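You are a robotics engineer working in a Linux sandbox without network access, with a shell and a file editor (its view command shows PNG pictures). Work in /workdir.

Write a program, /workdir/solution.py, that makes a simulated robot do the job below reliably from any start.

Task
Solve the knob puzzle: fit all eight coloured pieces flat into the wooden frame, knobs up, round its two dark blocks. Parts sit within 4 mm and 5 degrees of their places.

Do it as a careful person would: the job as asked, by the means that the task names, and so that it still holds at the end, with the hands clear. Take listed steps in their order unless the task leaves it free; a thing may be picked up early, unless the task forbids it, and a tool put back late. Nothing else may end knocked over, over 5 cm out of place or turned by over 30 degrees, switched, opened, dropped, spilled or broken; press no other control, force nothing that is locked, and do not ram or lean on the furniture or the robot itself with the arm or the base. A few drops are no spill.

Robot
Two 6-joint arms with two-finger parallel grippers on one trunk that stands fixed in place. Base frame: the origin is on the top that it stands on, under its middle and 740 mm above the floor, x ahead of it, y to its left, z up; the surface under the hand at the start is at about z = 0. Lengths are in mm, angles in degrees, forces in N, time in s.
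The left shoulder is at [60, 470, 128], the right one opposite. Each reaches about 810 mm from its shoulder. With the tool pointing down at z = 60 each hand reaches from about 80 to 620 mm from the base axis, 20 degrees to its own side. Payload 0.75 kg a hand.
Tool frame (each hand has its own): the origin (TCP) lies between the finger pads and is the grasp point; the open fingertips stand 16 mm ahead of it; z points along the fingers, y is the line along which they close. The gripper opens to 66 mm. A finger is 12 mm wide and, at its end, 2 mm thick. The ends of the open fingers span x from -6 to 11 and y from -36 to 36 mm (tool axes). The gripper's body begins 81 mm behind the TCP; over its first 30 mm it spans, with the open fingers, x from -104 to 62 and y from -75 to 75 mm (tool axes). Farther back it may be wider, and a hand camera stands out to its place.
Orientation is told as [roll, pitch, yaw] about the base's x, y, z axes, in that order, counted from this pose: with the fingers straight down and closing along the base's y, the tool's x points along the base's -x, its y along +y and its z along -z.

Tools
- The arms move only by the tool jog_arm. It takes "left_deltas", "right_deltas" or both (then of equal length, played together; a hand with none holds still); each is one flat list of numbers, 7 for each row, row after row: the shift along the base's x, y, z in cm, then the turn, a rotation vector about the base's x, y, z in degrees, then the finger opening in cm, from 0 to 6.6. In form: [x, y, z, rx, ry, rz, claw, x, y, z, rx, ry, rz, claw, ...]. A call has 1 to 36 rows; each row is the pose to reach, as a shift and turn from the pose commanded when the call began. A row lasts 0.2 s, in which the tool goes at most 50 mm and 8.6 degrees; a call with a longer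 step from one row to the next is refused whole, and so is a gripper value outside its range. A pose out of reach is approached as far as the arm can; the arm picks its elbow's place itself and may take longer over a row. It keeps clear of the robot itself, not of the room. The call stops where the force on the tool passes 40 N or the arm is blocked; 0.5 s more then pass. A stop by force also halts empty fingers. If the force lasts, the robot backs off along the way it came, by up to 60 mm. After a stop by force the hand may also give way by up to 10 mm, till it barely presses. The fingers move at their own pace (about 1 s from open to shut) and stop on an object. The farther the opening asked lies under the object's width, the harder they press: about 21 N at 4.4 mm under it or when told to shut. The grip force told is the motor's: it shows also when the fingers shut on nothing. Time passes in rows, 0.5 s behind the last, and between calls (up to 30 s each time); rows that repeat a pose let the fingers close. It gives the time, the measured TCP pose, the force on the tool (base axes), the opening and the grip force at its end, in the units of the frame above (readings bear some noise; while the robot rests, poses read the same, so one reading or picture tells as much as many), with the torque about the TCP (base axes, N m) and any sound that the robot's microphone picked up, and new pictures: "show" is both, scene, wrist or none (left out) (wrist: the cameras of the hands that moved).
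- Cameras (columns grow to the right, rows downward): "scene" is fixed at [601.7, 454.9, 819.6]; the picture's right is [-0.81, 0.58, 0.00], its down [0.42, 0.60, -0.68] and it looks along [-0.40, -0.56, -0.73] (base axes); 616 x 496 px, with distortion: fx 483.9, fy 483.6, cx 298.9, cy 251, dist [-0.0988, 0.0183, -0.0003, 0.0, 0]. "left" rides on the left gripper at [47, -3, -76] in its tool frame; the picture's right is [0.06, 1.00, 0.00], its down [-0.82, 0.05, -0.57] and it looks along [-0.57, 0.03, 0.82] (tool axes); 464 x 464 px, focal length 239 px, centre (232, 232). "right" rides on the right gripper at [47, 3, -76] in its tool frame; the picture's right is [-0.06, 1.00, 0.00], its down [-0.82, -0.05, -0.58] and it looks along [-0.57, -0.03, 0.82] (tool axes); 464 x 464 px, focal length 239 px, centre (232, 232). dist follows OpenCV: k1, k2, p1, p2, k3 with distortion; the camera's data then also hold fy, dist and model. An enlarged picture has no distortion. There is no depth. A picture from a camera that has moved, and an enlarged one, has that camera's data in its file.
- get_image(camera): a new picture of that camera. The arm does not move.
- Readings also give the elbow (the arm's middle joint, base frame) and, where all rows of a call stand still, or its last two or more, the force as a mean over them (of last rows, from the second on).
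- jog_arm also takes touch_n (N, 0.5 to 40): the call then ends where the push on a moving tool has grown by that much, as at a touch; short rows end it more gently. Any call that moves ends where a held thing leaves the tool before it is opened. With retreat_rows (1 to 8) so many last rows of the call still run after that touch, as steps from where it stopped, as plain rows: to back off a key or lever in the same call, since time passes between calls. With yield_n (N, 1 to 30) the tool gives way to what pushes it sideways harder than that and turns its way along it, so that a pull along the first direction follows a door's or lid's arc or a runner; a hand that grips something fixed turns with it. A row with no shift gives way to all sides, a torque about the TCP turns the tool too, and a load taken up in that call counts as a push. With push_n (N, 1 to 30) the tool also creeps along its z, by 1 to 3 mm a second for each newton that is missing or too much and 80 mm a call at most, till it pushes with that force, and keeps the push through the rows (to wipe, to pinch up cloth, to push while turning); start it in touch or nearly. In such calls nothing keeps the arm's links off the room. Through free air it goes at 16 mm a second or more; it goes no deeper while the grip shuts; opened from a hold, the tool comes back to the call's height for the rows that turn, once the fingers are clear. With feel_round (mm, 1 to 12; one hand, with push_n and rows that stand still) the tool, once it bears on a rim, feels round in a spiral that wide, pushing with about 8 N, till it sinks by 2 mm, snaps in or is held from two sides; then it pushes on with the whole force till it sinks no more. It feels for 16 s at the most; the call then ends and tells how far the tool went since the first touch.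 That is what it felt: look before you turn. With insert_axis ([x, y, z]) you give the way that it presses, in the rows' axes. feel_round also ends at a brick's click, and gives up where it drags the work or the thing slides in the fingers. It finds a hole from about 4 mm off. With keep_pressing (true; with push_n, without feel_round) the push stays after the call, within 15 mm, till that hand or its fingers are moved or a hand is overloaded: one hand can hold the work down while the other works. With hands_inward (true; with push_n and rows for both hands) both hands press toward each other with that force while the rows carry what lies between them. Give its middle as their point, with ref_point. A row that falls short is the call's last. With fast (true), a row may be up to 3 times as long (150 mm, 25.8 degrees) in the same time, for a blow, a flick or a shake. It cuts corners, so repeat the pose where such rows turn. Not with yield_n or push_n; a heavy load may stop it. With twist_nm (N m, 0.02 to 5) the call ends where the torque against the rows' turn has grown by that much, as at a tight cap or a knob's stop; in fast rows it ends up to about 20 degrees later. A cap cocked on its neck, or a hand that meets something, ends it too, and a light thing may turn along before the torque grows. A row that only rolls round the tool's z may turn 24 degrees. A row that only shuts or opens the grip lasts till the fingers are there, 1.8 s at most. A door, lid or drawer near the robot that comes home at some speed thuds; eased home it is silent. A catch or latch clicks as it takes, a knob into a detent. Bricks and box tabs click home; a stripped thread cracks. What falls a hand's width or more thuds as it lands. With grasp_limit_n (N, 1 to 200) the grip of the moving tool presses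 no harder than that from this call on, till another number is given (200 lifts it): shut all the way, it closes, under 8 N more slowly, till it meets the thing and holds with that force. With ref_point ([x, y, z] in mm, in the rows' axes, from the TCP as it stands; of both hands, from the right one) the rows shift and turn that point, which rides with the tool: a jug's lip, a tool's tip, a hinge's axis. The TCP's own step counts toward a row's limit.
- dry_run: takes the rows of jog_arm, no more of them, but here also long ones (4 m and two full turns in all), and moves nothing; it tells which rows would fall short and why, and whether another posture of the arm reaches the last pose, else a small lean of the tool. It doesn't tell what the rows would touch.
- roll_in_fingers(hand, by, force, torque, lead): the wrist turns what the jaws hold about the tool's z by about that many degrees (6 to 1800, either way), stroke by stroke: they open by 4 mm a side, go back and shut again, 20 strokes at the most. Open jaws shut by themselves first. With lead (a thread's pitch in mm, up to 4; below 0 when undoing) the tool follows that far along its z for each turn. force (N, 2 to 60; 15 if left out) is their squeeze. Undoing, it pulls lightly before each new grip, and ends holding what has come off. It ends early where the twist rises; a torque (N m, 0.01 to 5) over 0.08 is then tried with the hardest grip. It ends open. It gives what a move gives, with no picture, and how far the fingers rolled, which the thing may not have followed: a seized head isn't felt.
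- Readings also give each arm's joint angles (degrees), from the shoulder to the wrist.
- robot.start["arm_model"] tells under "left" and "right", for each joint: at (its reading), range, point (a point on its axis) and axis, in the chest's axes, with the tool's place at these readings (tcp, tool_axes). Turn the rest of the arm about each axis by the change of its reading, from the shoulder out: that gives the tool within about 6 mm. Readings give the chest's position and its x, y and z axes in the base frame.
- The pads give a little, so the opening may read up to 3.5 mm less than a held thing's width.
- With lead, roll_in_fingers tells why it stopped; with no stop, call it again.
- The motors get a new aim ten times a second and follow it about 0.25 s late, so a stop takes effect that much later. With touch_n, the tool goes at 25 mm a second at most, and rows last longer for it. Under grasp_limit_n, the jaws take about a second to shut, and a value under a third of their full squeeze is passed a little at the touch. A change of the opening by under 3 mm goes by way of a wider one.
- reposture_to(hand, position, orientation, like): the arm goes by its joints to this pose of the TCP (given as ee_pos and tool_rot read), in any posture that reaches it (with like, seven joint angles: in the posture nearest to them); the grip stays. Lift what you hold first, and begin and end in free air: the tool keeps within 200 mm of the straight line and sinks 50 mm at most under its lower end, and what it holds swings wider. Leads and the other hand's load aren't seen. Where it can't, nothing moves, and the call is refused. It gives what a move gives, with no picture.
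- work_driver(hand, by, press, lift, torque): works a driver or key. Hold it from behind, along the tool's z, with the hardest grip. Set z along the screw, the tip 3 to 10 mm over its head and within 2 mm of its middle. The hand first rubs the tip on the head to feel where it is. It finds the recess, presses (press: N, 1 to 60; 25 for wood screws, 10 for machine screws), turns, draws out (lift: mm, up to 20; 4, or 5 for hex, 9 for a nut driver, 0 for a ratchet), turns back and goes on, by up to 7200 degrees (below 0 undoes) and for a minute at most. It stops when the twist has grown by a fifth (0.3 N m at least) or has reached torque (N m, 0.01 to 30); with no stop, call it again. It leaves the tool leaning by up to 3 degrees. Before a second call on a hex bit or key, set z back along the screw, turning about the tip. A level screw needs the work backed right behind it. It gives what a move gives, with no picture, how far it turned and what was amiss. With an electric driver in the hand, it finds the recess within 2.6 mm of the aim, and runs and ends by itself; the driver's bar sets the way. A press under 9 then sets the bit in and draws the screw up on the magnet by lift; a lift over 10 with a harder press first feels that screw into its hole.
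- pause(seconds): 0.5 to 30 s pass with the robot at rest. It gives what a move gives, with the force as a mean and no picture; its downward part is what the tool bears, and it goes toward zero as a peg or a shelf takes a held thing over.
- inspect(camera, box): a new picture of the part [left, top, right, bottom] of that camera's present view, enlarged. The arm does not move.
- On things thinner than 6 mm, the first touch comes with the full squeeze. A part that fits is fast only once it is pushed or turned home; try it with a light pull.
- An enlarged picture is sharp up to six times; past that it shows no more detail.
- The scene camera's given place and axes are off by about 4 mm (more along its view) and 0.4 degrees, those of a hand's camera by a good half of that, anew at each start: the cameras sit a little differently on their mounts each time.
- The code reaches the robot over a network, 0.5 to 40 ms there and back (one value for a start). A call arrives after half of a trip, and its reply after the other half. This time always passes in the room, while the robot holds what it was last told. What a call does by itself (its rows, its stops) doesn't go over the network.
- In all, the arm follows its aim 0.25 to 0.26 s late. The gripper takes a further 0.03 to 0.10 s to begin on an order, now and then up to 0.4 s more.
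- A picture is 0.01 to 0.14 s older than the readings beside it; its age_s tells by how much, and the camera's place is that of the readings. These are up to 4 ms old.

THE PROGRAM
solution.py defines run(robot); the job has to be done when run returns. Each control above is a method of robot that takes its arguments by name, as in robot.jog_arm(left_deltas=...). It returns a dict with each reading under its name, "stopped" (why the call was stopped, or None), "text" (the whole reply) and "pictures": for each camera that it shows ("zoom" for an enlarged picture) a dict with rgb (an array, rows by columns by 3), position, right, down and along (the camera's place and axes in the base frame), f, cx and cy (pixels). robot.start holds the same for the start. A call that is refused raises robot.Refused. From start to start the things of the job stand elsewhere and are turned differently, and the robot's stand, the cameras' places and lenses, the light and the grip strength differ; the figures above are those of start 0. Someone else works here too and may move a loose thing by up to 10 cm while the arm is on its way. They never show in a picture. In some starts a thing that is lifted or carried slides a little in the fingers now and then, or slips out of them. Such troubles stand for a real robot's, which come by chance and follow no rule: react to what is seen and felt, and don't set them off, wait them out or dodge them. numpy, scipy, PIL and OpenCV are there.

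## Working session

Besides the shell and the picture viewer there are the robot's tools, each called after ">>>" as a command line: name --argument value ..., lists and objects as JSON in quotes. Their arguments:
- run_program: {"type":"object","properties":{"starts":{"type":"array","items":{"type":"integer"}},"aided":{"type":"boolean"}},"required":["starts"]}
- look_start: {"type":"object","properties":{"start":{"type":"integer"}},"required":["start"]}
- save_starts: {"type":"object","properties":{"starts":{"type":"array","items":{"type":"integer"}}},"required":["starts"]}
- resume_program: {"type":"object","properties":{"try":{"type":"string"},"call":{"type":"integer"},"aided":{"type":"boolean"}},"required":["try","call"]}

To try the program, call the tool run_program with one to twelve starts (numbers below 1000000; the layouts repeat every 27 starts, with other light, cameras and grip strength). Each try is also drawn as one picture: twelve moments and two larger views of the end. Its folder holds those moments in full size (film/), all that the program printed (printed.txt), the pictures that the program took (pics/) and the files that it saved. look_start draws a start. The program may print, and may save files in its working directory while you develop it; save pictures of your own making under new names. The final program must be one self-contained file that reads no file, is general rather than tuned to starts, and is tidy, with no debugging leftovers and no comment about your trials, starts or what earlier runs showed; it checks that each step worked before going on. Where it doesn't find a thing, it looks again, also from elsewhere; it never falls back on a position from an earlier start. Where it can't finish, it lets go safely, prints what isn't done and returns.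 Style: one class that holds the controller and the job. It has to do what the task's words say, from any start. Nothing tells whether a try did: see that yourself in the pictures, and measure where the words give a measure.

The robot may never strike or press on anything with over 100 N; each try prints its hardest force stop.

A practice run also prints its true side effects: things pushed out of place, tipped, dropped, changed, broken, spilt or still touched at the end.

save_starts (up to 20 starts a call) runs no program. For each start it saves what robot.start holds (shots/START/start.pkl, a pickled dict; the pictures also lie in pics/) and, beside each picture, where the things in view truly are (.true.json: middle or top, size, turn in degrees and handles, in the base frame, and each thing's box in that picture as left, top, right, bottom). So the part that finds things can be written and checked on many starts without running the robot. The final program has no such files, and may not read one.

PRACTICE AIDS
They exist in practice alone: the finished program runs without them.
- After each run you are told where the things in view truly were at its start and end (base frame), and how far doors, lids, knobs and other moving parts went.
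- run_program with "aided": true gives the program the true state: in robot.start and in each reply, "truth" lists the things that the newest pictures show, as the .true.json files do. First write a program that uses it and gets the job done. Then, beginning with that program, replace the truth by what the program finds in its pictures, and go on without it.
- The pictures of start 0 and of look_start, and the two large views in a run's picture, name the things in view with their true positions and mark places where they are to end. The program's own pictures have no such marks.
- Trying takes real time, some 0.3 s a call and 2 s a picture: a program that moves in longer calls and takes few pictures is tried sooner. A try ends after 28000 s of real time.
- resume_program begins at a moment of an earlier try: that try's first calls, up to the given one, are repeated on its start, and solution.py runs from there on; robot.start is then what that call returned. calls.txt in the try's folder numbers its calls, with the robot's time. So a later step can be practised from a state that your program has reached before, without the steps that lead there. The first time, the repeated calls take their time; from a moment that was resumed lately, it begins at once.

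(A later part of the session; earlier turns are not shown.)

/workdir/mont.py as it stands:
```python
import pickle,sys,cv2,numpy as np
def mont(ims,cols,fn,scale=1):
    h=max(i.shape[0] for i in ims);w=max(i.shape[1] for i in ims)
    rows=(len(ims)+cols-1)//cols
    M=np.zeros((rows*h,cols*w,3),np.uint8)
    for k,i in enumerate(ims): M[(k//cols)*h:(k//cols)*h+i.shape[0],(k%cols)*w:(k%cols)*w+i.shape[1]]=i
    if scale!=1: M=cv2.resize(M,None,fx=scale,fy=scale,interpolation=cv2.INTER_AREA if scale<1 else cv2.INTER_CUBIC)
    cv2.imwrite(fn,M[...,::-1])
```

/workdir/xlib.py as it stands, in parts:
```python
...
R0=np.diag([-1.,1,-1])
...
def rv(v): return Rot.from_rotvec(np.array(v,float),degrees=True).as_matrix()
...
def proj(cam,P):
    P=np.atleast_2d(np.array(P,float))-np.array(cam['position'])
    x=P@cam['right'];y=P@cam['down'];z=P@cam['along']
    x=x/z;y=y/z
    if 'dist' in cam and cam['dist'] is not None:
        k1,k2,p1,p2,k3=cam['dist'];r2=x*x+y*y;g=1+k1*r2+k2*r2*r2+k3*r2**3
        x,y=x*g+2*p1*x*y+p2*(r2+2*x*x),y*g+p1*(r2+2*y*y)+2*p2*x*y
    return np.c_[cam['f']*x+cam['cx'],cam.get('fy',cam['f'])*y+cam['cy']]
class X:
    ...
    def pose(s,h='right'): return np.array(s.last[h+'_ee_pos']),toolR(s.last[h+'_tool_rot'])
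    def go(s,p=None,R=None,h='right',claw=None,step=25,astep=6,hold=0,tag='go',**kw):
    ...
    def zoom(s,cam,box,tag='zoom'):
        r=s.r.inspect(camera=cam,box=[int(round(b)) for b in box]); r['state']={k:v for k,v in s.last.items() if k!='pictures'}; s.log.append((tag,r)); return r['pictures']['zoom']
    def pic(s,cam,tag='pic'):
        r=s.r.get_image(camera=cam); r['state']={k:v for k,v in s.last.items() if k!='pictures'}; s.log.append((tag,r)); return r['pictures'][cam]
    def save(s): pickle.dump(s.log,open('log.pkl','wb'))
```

View /workdir/pics/a.png

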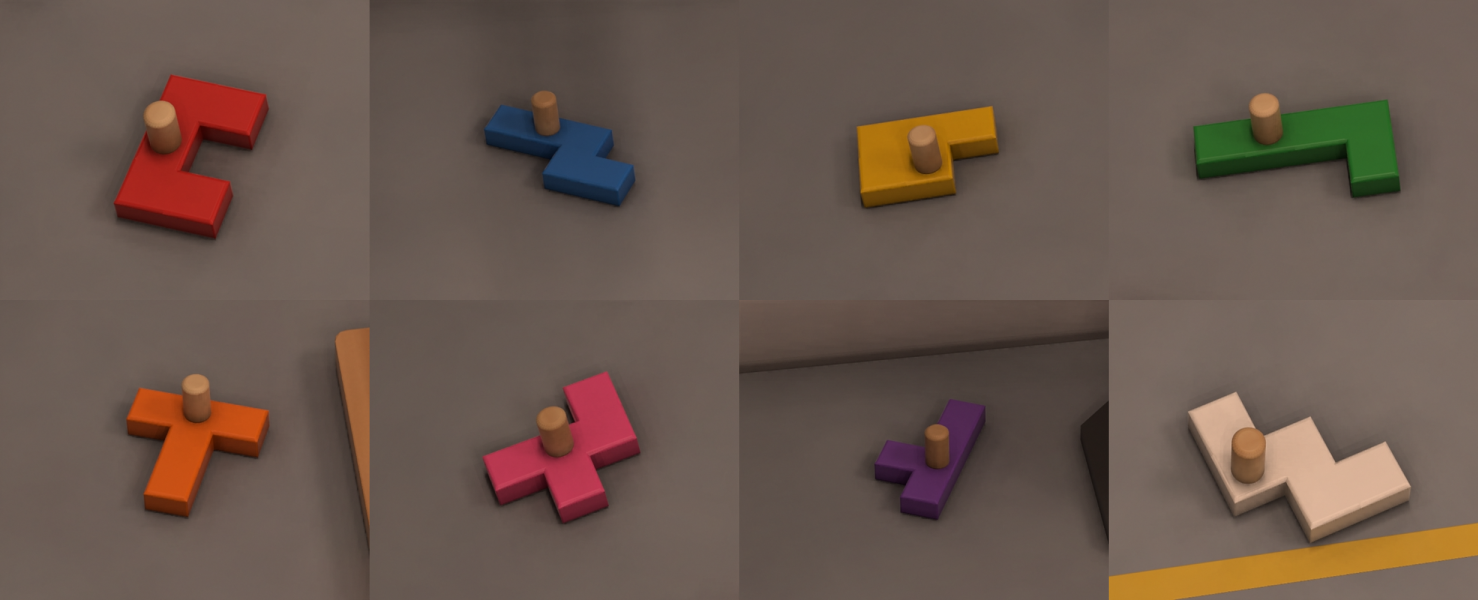

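View /workdir/pics/b.png

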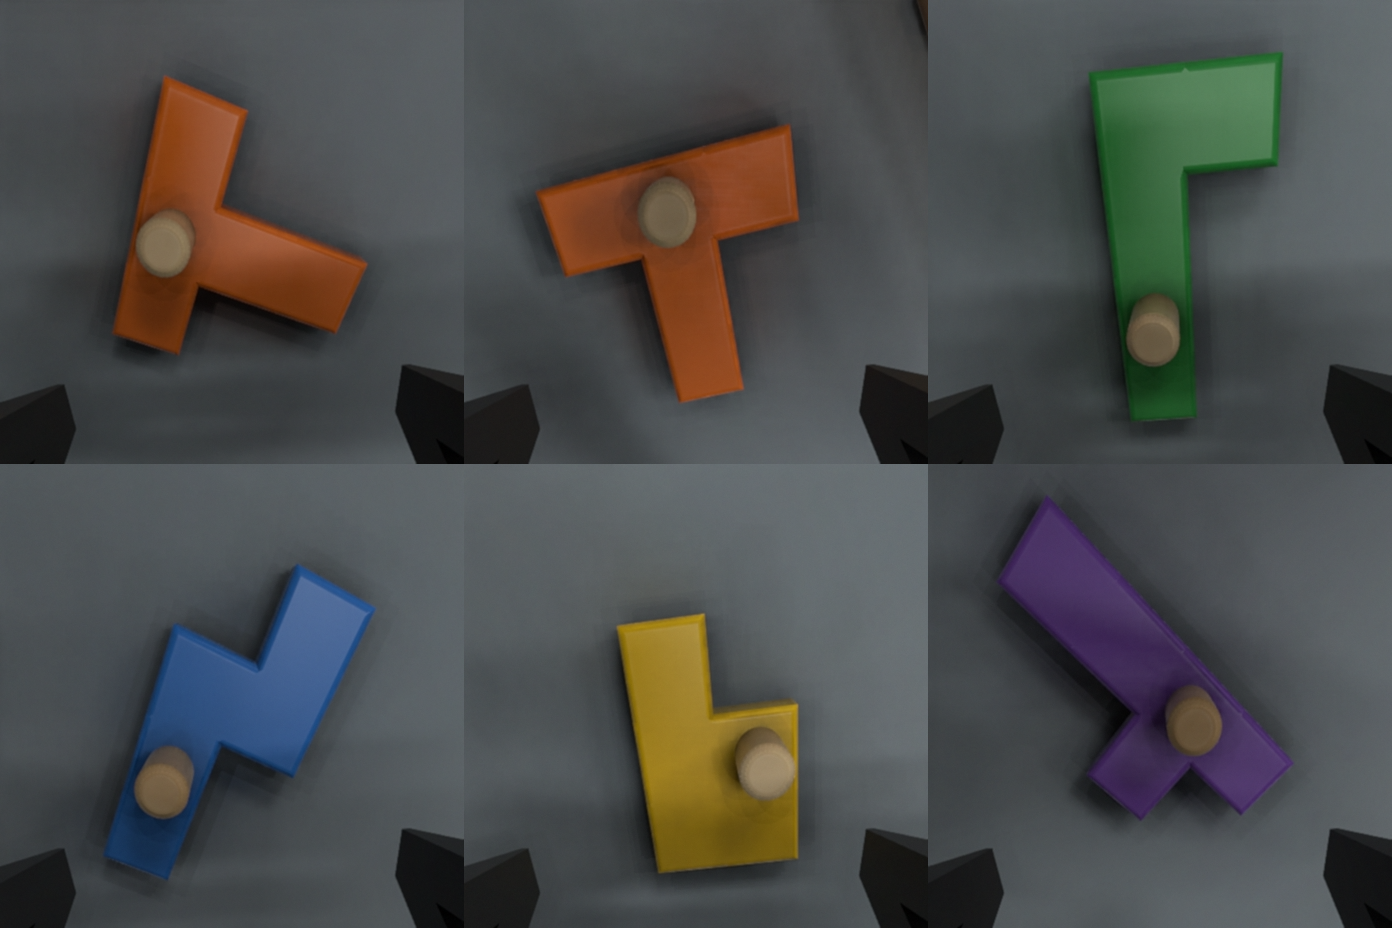

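View /workdir/pics/c.png

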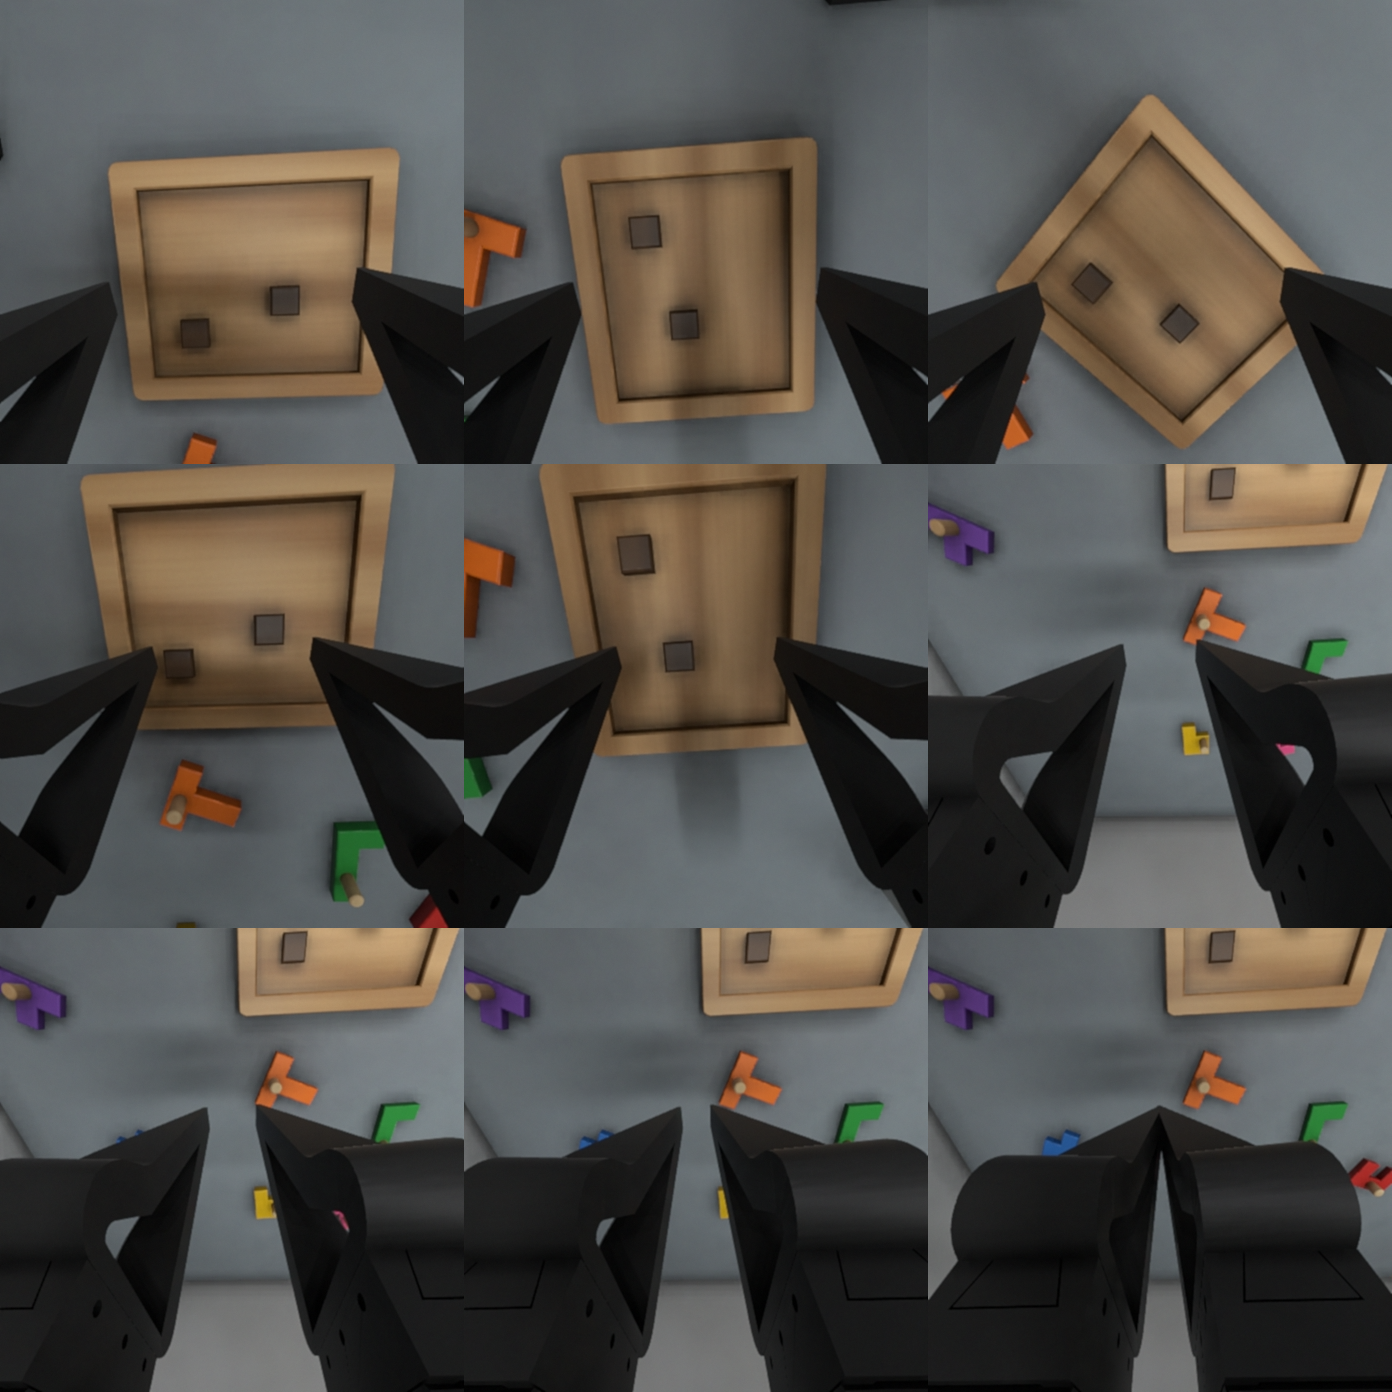

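```bash
cd /workdir; cat > rect.py <<'E'
from mont import *
from xlib import *
L=pickle.load(open('runs/006_start1/log.pkl','rb'))
T={t['name'].split()[0]:t for t in L[0][1]['truth'] if 'puzzle' in t['name']}
ims=[]
def rect(cam,t,z,half,S):
    g=np.arange(-half,half,1/S); X_,Y_=np.meshgrid(g,-g)
    P=np.c_[X_.ravel(),Y_.ravel(),np.zeros(X_.size)]@rv([0,0,t['yaw']]).T+[*t['centre'][:2],z]
    uv=proj(cam,P).astype(np.float32).reshape(*X_.shape,2)
    return cv2.remap(cam['rgb'],uv[...,0],uv[...,1],cv2.INTER_LINEAR)
for tag,r in L:
    if tag.startswith('s_'):
        im=rect(r['pictures']['zoom'],T[tag[2:]],10,60,2); cv2.putText(im,tag,(5,15),0,.5,(255,255,255)); ims.append(im)
L2=pickle.load(open('runs/004_start1/log.pkl','rb'))
ims.append(rect(L2[1][1]['pictures']['zoom'],T['wooden'],18,100,1.2))
mont(ims,5,'pics/a.png')
E
python3 rect.py
```

```text
(no output)
```

View /workdir/pics/a.png

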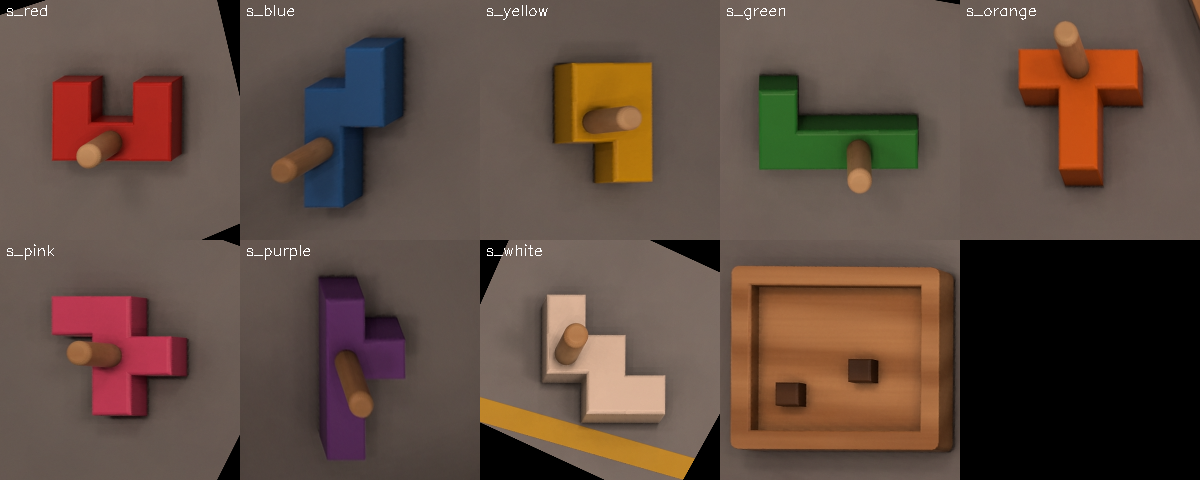

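```bash
cd /workdir; cat > puz.py <<'E'
SH={'red':([(0,0),(1,0),(2,0),(0,1),(2,1)],(1,0)),
'blue':([(0,0),(0,1),(0,2),(1,2),(1,3)],(0,1)),
'yellow':([(1,0),(0,1),(1,1),(0,2),(1,2)],(0,1)),
'green':([(0,0),(1,0),(2,0),(3,0),(0,1)],(2,0)),
'orange':([(0,2),(1,2),(2,2),(1,1),(1,0)],(1,2)),
'pink':([(0,2),(1,2),(1,1),(2,1),(1,0)],(1,1)),
'purple':([(0,0),(0,1),(0,2),(0,3),(1,2)],(0,2)),
'white':([(0,2),(0,1),(1,1),(1,0),(2,0)],(0,1))}
BL={(1,1),(4,2)}
def solve():
    free={(x,y) for x in range(7) for y in range(6)}-BL
    pl={}
    for n,(c,k) in SH.items():
        c=[(x-k[0],y-k[1]) for x,y in c]
        for q in range(4):
            for kx,ky in free:
                s=frozenset((x+kx,y+ky) for x,y in c)
                if s<=free: pl.setdefault(min(s),[]).append((n,q,(kx,ky),s))
            c=[(-y,x) for x,y in c]
    out=[]
    def rec(free,used):
        if not free: out.append(dict(used)); return
        for n,q,k,s in pl.get(min(free),[]):
            if n not in used and s<=free:
                used[n]=(q,k,s); rec(free-s,used); del used[n]
    rec(frozenset(free),{})
    return out
if __name__=='__main__':
    S=solve(); print(len(S))
    for s in S:
        print({n:v[:2] for n,v in s.items()})
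        for y in range(5,-1,-1):
            print(' '.join(next((n[:2].upper() if v[1]==(x,y) else n[:2] for n,v in s.items() if (x,y) in v[2]),'##') for x in range(7)))
E
python3 puz.py
```

```text
1
{'green': (0, (2, 0)), 'purple': (0, (0, 4)), 'white': (0, (1, 2)), 'orange': (0, (2, 5)), 'blue': (0, (3, 3)), 'red': (0, (5, 0)), 'pink': (0, (5, 2)), 'yellow': (0, (5, 4))}
pu or OR or bl ye ye
PU pu or bl bl YE ye
pu wh or BL pi pi ye
pu WH wh bl ## PI pi
gr ## wh wh re pi re
gr gr GR gr re RE re
```

```bash
cd /workdir
cat > solution.py <<'E'
import sys; sys.path.insert(0,'/workdir')
from xlib import *
def run(robot):
    x=X(robot)
    T={t['name'].split()[0]:t for t in robot.start['truth'] if 'puzzle' in t['name']}
    # grazing views
    c=np.array(T['green']['centre'])
    x.go([c[0]-15,c[1]-70,100],rv([0,0,90])@R0)
    x.go([c[0]-15,c[1]-70,32])
    p=x.pic('right','side')
    u,v=proj(p,c+[0,0,0])[0]
    x.zoom('right',[u-80,v-80,u+80,v+80],tag='side')
    x.go([c[0]-15,c[1]-70,100])
    c=np.array(T['wooden']['centre'])
    x.go([c[0]+80,c[1]-60,100],R0)
    x.go([c[0]+80,c[1]-60,55],R0)
    x.zoom('right',[132,0,332,200],tag='side')
    x.go([c[0]+10,c[1]-50,55],R0)
    x.zoom('right',[152,100,312,260],tag='side')
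    # small steps
    p0=np.array([c[0]+70,c[1],110.])
    x.go(p0,R0,show='wrist',tag='step')
    for ax in range(3):
        for d in [1,2,3,4,5,4,3,2,1,0,-1,-2,-3,-2,-1,0]:
            p=p0.copy(); p[ax]+=d
            r=x.go(p,show='wrist',tag='step')
            print(ax,d,np.round(x.pose()[0]-p0,1),r['right_tool_rot'],r['right_ft_force'])
    for d in [1,2,3,2,1,0,-1,-2,-1,0]:
        r=x.go(p0,rv([0,0,d])@R0,show='wrist',tag='step')
        print('yaw',d,np.round(x.pose()[0]-p0,1),r['right_tool_rot'],r['right_ft_force'])
    x.save()
E
```

```text
(no output)
```

>>> run_program --starts '[1]' --aided true

```text
start 1: the program ran to its end; ended at 56 s after 69 calls; force stops 0; side effects: none; picture: runs/007_start1/film.png
truly, at the start (base frame, mm): wooden puzzle frame middle [191.0, -211.0, 9.0], turned 90.0 degrees; red puzzle piece middle [475.0, -17.0, 16.0], turned 68.0 degrees; blue puzzle piece middle [420.0, -450.0, 16.0], turned 63.0 degrees; yellow puzzle piece middle [516.0, -262.0, 16.0], turned -87.0 degrees; green puzzle piece middle [403.0, -113.0, 16.0], turned 1.0 degrees; orange puzzle piece middle [338.0, -244.0, 16.0], turned 158.0 degrees; pink puzzle piece middle [546.0, -138.0, 16.0], turned 108.0 degrees; purple puzzle piece middle [242.0, -506.0, 16.0], turned -26.0 degrees; white puzzle piece middle [251.0, 107.0, 16.0], turned -164.0 degrees; control board leaflet middle [614.0, 490.0, 133.0], turned -90.0 degrees; red fuse middle [361.0, 303.0, 19.0], turned -90.0 degrees; green terminal block middle [413.0, 297.0, 20.0], turned -90.0 degrees; purple stepper driver middle [415.0, 649.0, 12.0], turned -180.0 degrees; blue fuse middle [361.0, 275.0, 19.0], turned -90.0 degrees; green terminal block middle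 [413.0, 255.0, 20.0], turned -90.0 degrees; black relay middle [335.0, 680.0, 18.0], turned -96.0 degrees
truly, at the end (base frame, mm): wooden puzzle frame middle [191.0, -211.0, 9.0], turned 90.0 degrees; red puzzle piece middle [475.0, -17.0, 16.0], turned 68.0 degrees; blue puzzle piece middle [420.0, -450.0, 16.0], turned 63.0 degrees; yellow puzzle piece middle [516.0, -262.0, 16.0], turned -87.0 degrees; green puzzle piece middle [403.0, -113.0, 16.0], turned 1.0 degrees; orange puzzle piece middle [338.0, -244.0, 16.0], turned 158.0 degrees; pink puzzle piece middle [546.0, -138.0, 16.0], turned 108.0 degrees; white puzzle piece middle [251.0, 107.0, 16.0], turned -164.0 degrees; control board leaflet middle [614.0, 490.0, 133.0], turned -90.0 degrees; red fuse middle [361.0, 303.0, 19.0], turned -90.0 degrees; green terminal block middle [413.0, 297.0, 20.0], turned -90.0 degrees; purple stepper driver middle [415.0, 649.0, 12.0], turned -180.0 degrees; blue fuse middle [361.0, 275.0, 19.0], turned -90.0 degrees; green terminal block middle [413.0, 255.0, 20.0], turned -90.0 degrees; black relay middle [335.0, 680.0, 18.0], turned -96.0 degrees; yellow fuse middle [361.0, 247.0, 19.0], turned -90.0 degrees
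.9, -0.5, 0.4] [0.0, 0.1, 0.2]
0 0 [-2.8 -1.9 -0.8] [-0.9, -0.5, 0.4] [0.0, 0.4, 0.6]
1 1 [-2.8 -1.9 -0.8] [-0.9, -0.5, 0.4] [-0.4, -1.6, -0.5]
1 2 [-2.7 -1.8 -0.7] [-0.9, -0.5, 0.4] [-1.4, -2.5, -0.4]
1 3 [-2.3 -1.2 -0.6] [-0.8, -0.5, 0.4] [-1.4, -2.9, -0.2]
1 4 [-2.3 -0.5 -0.1] [-0.8, -0.5, 0.3] [-1.1, -2.7, -0.9]
1 5 [-2.1  0.  -0.2] [-0.8, -0.5, 0.3] [-1.6, -2.5, -0.8]
1 4 [-2.1  0.1 -0.2] [-0.8, -0.5, 0.3] [-0.4, -1.4, -1.2]
1 3 [-2.1  0.1 -0.1] [-0.8, -0.5, 0.3] [0.0, 0.3, -0.4]
1 2 [-2.1  0.2 -0.1] [-0.8, -0.5, 0.3] [0.8, 0.1, -0.2]
1 1 [-2.   0.4 -0.1] [-0.7, -0.6, 0.3] [0.8, 1.2, 0.1]
1 0 [-2.5 -0.4 -0.9] [-0.9, -0.5, 0.3] [1.3, 2.0, -0.2]
1 -1 [-2.9 -1.1 -1.5] [-0.9, -0.4, 0.3] [0.9, 3.4, -0.5]
1 -2 [-2.9 -1.8 -2.5] [-1.0, -0.4, 0.2] [1.8, 3.3, 0.5]
1 -3 [-3.2 -2.6 -2.7] [-1.0, -0.3, 0.2] [1.1, 2.9, -1.1]
1 -2 [-2.7 -3.3 -2.7] [-1.0, -0.3, 0.2] [1.5, 2.0, -0.9]
1 -1 [-2.8 -3.4 -2.7] [-1.1, -0.3, 0.2] [-0.1, 1.1, -0.5]
1 0 [-2.8 -3.4 -2.6] [-1.1, -0.3, 0.2] [-0.1, -0.8, -0.4]
2 1 [-2.7 -3.4 -2.5] [-1.1, -0.3, 0.2] [-1.2, -1.2, -1.4]
2 2 [-3.1 -3.8 -2.5] [-1.2, -0.2, 0.2] [-0.7, -0.7, -1.0]
2 3 [-3.4 -4.2 -2.3] [-1.3, -0.1, 0.2] [0.0, -0.8, -2.5]
2 4 [-3.7 -4.4 -1.4] [-1.4, 0.0, 0.2] [0.4, -0.6, -1.0]
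2 5 [-3.4 -4.2 -0.2] [-1.5, 0.0, 0.2] [-0.9, 0.3, -2.9]
2 4 [-2.9 -3.7 -0.1] [-1.3, -0.1, 0.2] [-0.3, 0.6, -0.4]
2 3 [-2.8 -2.9 -0.1] [-1.2, -0.2, 0.2] [0.0, 1.0, 0.0]
2 2 [-2.8 -2.9  0. ] [-1.1, -0.3, 0.2] [0.5, 0.6, -0.7]
2 1 [-1.7 -2.2  0.2] [-0.9, -0.5, 0.2] [1.8, 1.1, 0.7]
2 0 [-1.7 -2.3  0.2] [-0.9, -0.5, 0.2] [0.6, 0.5, -0.4]
2 -1 [-1.3 -1.4 -0.4] [-0.6, -0.6, 0.2] [2.1, 1.9, 1.2]
2 -2 [-1.2 -1.3 -0.5] [-0.6, -0.7, 0.2] [-0.4, 1.1, 1.9]
2 -3 [-1.2 -1.3 -1.2] [-0.5, -0.7, 0.2] [0.9, 0.9, 0.9]
2 -2 [-1.5 -1.6 -1.2] [-0.6, -0.6, 0.2] [1.5, 0.9, 1.5]
2 -1 [-1.5 -1.6 -1.3] [-0.6, -0.6, 0.2] [0.1, 0.8, 0.2]
2 0 [-2.6 -2.8 -1.1] [-0.9, -0.4, 0.2] [-0.1, 0.3, -0.2]
yaw 1 [-2.8 -3.1 -1.1] [-1.0, -0.3, 0.3] [-0.3, 0.4, -1.0]
yaw 2 [-3.1 -2.8 -1. ] [-0.9, -0.2, 1.9] [0.8, 0.1, -1.4]
yaw 3 [-2.9 -2.8 -1. ] [-0.9, -0.1, 2.7] [-0.3, -0.8, -0.5]
yaw 2 [-3.2 -3.2 -0.9] [-1.1, 0.0, 2.6] [-1.2, -1.9, -1.2]
yaw 1 [-2.4 -2.6 -1. ] [-0.8, -0.3, 1.4] [1.7, 0.5, -1.3]
yaw 0 [-3.  -3.1 -1.1] [-1.0, -0.2, 0.8] [-0.9, -1.2, -0.9]
yaw -1 [-3.2 -2.3 -0.8] [-0.8, -0.2, -0.1] [-1.0, -0.7, -1.0]
yaw -2 [-2.4 -3.6 -0.6] [-1.1, -0.3, -1.7] [-1.0, -1.2, -0.5]
yaw -1 [-2.5 -3.3 -0.5] [-1.0, -0.3, -1.3] [0.0, 0.1, -0.2]
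yaw 0 [-2.6 -2.5 -0.8] [-0.9, -0.3, -0.4] [-0.7, -1.0, 0.1]
```

```bash
cd /workdir; head -17 runs/007_start1/printed.txt; python3 -c "
from mont import *
L=pickle.load(open('runs/007_start1/log.pkl','rb'))
mont([list(r['pictures'].values())[0]['rgb'] for t,r in L if t=='side'],2,'pics/a.png',1.5)
"
```

```text
0 1 [-4.9 -2.9 -0.5] [-0.8, -0.6, 0.2] [-1.2, -2.6, -0.6]
0 2 [-3.2 -3.  -0.4] [-0.8, -0.5, 0.2] [-2.1, -2.5, -1.4]
0 3 [-2.1 -3.7 -1.1] [-0.9, -0.5, 0.2] [-2.2, -2.7, 0.3]
0 4 [-0.8 -4.2 -0.7] [-0.9, -0.5, 0.2] [-0.9, -3.2, -0.1]
0 5 [-0.1 -3.3 -0.7] [-0.8, -0.5, 0.3] [-2.7, -2.2, 0.1]
0 4 [ 0.1 -3.4 -0.6] [-0.8, -0.5, 0.2] [-2.3, -1.9, 0.0]
0 3 [ 0.2 -3.3 -0.5] [-0.8, -0.5, 0.2] [-0.8, -1.0, -0.4]
0 2 [ 0.2 -3.2 -0.5] [-0.8, -0.5, 0.2] [-0.8, -1.1, 0.1]
0 1 [-0.6 -2.6 -0.2] [-0.8, -0.5, 0.4] [0.1, -0.3, -0.5]
0 0 [-1.3 -2.4 -0.4] [-0.8, -0.5, 0.4] [1.7, 0.8, 0.0]
0 -1 [-1.4 -2.3 -0.4] [-0.8, -0.5, 0.4] [1.7, 1.1, -0.3]
0 -2 [-2.6 -1.8 -0.7] [-0.9, -0.5, 0.4] [2.5, 2.8, 0.8]
0 -3 [-2.7 -1.8 -0.8] [-0.9, -0.5, 0.4] [2.0, 1.7, 0.7]
0 -2 [-2.7 -1.9 -0.8] [-0.9, -0.5, 0.4] [2.5, 2.5, 0.0]
0 -1 [-2.8 -1.9 -0.8] [-0.9, -0.5, 0.4] [0.0, 0.1, 0.2]
0 0 [-2.8 -1.9 -0.8] [-0.9, -0.5, 0.4] [0.0, 0.4, 0.6]
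1 1 [-2.8 -1.9 -0.8] [-0.9, -0.5, 0.4] [-0.4, -1.6, -0.5]
```

View /workdir/pics/a.png

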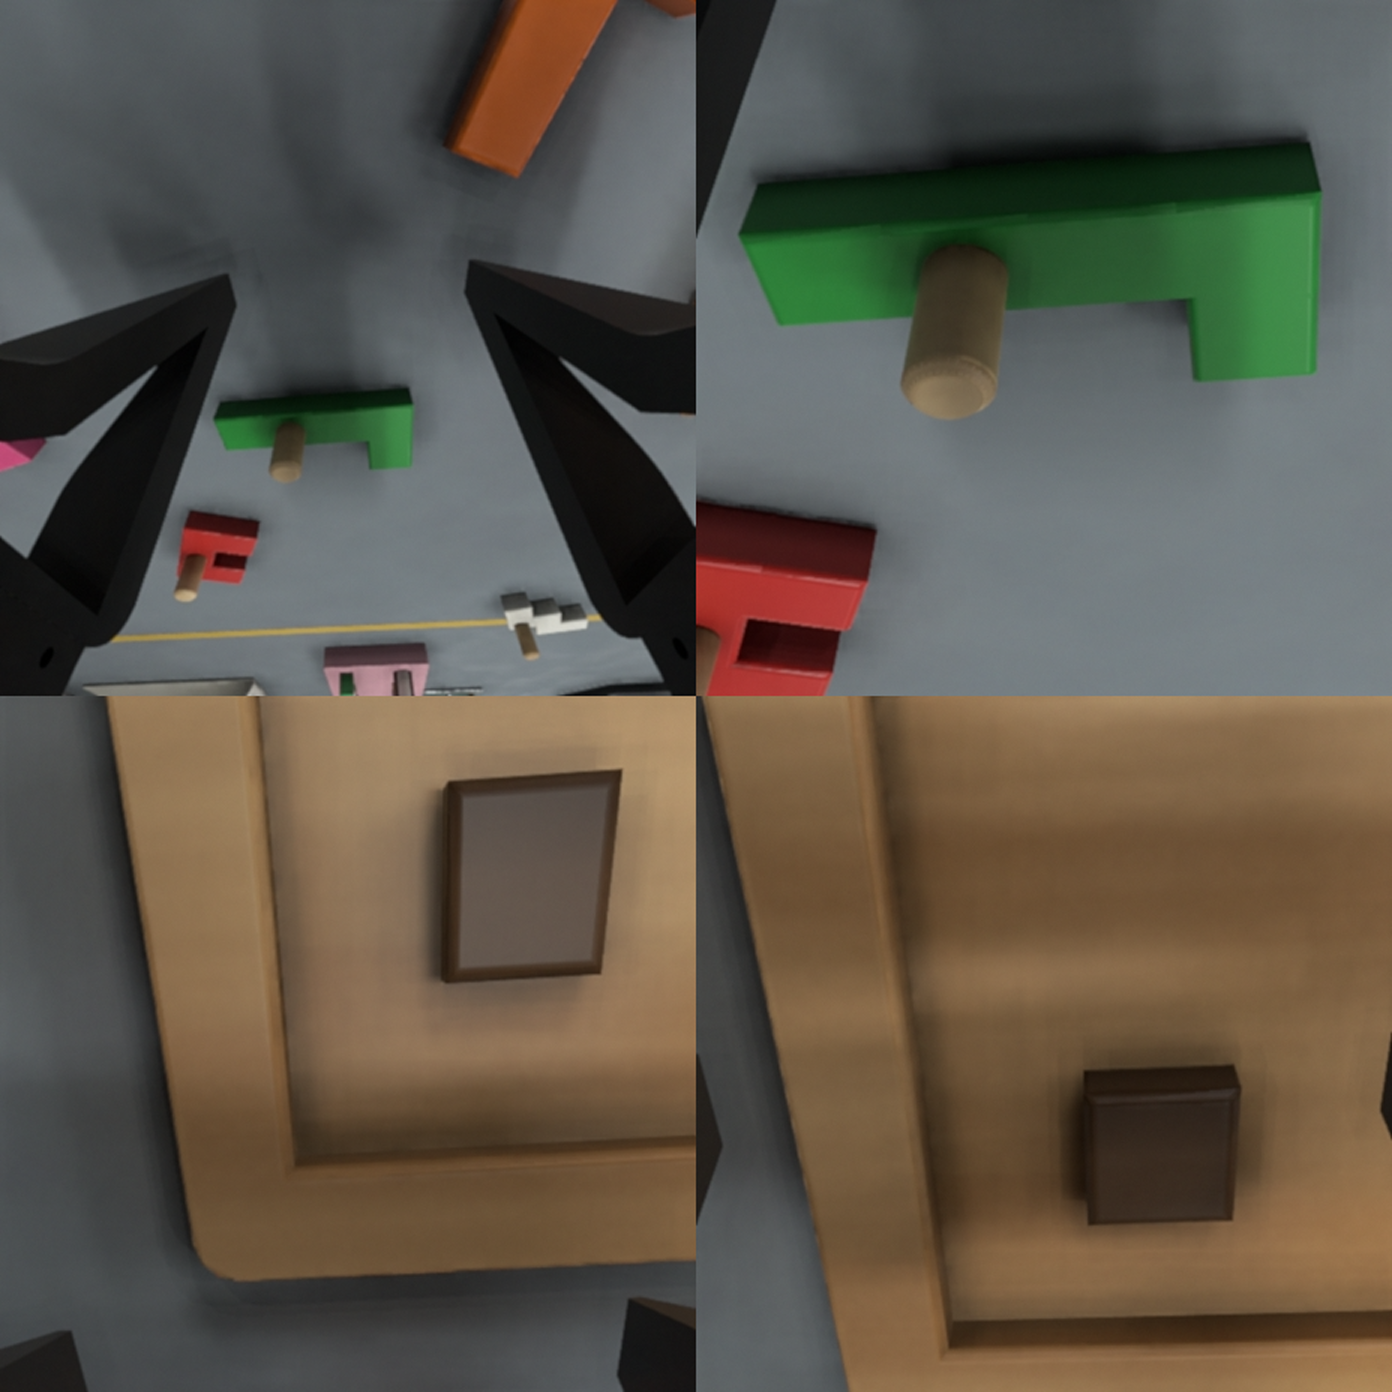

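```bash
cd /workdir; cat > col.py <<'E'
from xlib import *
import json
from puz import SH
res={}
for s in range(27):
    d=pickle.load(open(f'shots/{s}/start.pkl','rb'))
    for c in ['scene','left','right']:
        p=d['pictures'][c]; im=p['rgb'].astype(float)
        g=np.array([[x,y,0] for x in range(120,620,15) for y in range(-560,100,15)])
        uv=proj(p,g); z=(g-p['position'])@p['along']
        ok=(z>0)&(uv[:,0]>0)&(uv[:,1]>0)&(uv[:,0]<im.shape[1]-1)&(uv[:,1]<im.shape[0]-1)
        if ok.sum()<100: continue
        px=im[uv[ok,1].astype(int),uv[ok,0].astype(int)]
        px=px[(px.min(1)>55)&(px.min(1)/px.max(1)>0.65)]
        if len(px)<50: continue
        tb=np.median(px,0)
        res.setdefault('table'+c,[]).append(tb)
        n=im/tb
        hsv=cv2.cvtColor((n*0.3).astype(np.float32),cv2.COLOR_RGB2HSV); hsv[...,2]/=.3
        for t in json.load(open(f'shots/{s}/pics/000_{c}.true.json'))['things']:
            if 'puzzle' not in t['name']: continue
            l,tp,r,b=t['box']; l=max(l,0);tp=max(tp,0)
            q=hsv[tp:b,l:r].reshape(-1,3); name=t['name'].split()[0]
            if len(q)<300: continue
            m=(q[:,2]>1.35)&(q[:,1]<.35) if name=='white' else (q[:,1]>.35)&(q[:,2]>.5)
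            if m.mean()<.2: continue
            q=q[m]; 
            if name in('red','pink'): q[:,0]=(q[:,0]+180)%360-180
            res.setdefault(name,[]).append(np.median(q,0))
for k,v in res.items():
    v=np.array(v); print(k,len(v),*[np.round(np.percentile(v,p,axis=0),2) for p in (0,5,50,95,100)])
E
python3 col.py
```

```text
/workdir/col.py:14: RuntimeWarning: invalid value encountered in divide
  px=px[(px.min(1)>55)&(px.min(1)/px.max(1)>0.65)]
Traceback (most recent call last):
  File "/workdir/col.py", line 22, in <module>
    l,tp,r,b=t['box']; l=max(l,0);tp=max(tp,0)
             ~^^^^^^^
KeyError: 'box'
```

```bash
cd /workdir; sed -i "s/if 'puzzle' not in t\['name'\]: continue/if 'puzzle' not in t['name'] or 'box' not in t: continue/" col.py; python3 col.py 2>/dev/null
```

```text
tablescene 27 [84. 88. 86.] [91.2 91.9 89. ] [102. 105. 105.] [120.1 123.7 124.5] [151. 148. 145.]
wooden 67 [27.65  0.46  0.88] [28.14  0.47  1.28] [29.01  0.5   1.45] [29.62  0.52  1.68] [30.3   0.53  1.73]
red 48 [1.75 0.51 0.91] [2.   0.61 1.19] [2.38 0.72 1.42] [2.69 0.76 1.77] [3.27 0.77 2.04]
blue 48 [213.16   0.39   0.89] [213.31   0.49   0.93] [214.     0.66   1.16] [216.74   0.68   1.52] [217.85   0.7    1.65]
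yellow 46 [40.6   0.63  1.19] [41.74  0.72  1.27] [43.05  0.79  1.67] [43.96  0.84  2.  ] [44.5   0.86  2.15]
green 45 [118.39   0.38   0.8 ] [119.11   0.42   0.89] [123.34   0.56   1.09] [124.73   0.6    1.25] [125.55   0.61   1.37]
pink 47 [-18.59   0.39   0.98] [-18.28   0.55   1.32] [-17.35   0.61   1.61] [-16.12   0.62   1.82] [-14.41   0.64   2.13]
purple 49 [274.49   0.37   0.66] [274.76   0.42   0.78] [275.96   0.5    0.99] [276.99   0.53   1.22] [277.65   0.54   1.31]
white 50 [27.95  0.06  1.65] [28.65  0.11  1.69] [31.42  0.13  1.85] [34.96  0.14  2.09] [64.73  0.15  2.11]
tableleft 17 [ 98. 100.  96.] [102.4 105.6 103.2] [112. 117. 116.] [137.2 141.  142.6] [138. 145. 145.]
tableright 27 [85. 89. 89.] [88.6 92.9 93.9] [101. 107. 105.] [122.  124.  125.4] [124. 129. 127.]
orange 44 [18.55  0.65  1.03] [19.64  0.69  1.16] [21.29  0.78  1.52] [22.53  0.82  1.89] [22.57  0.83  2.07]
```

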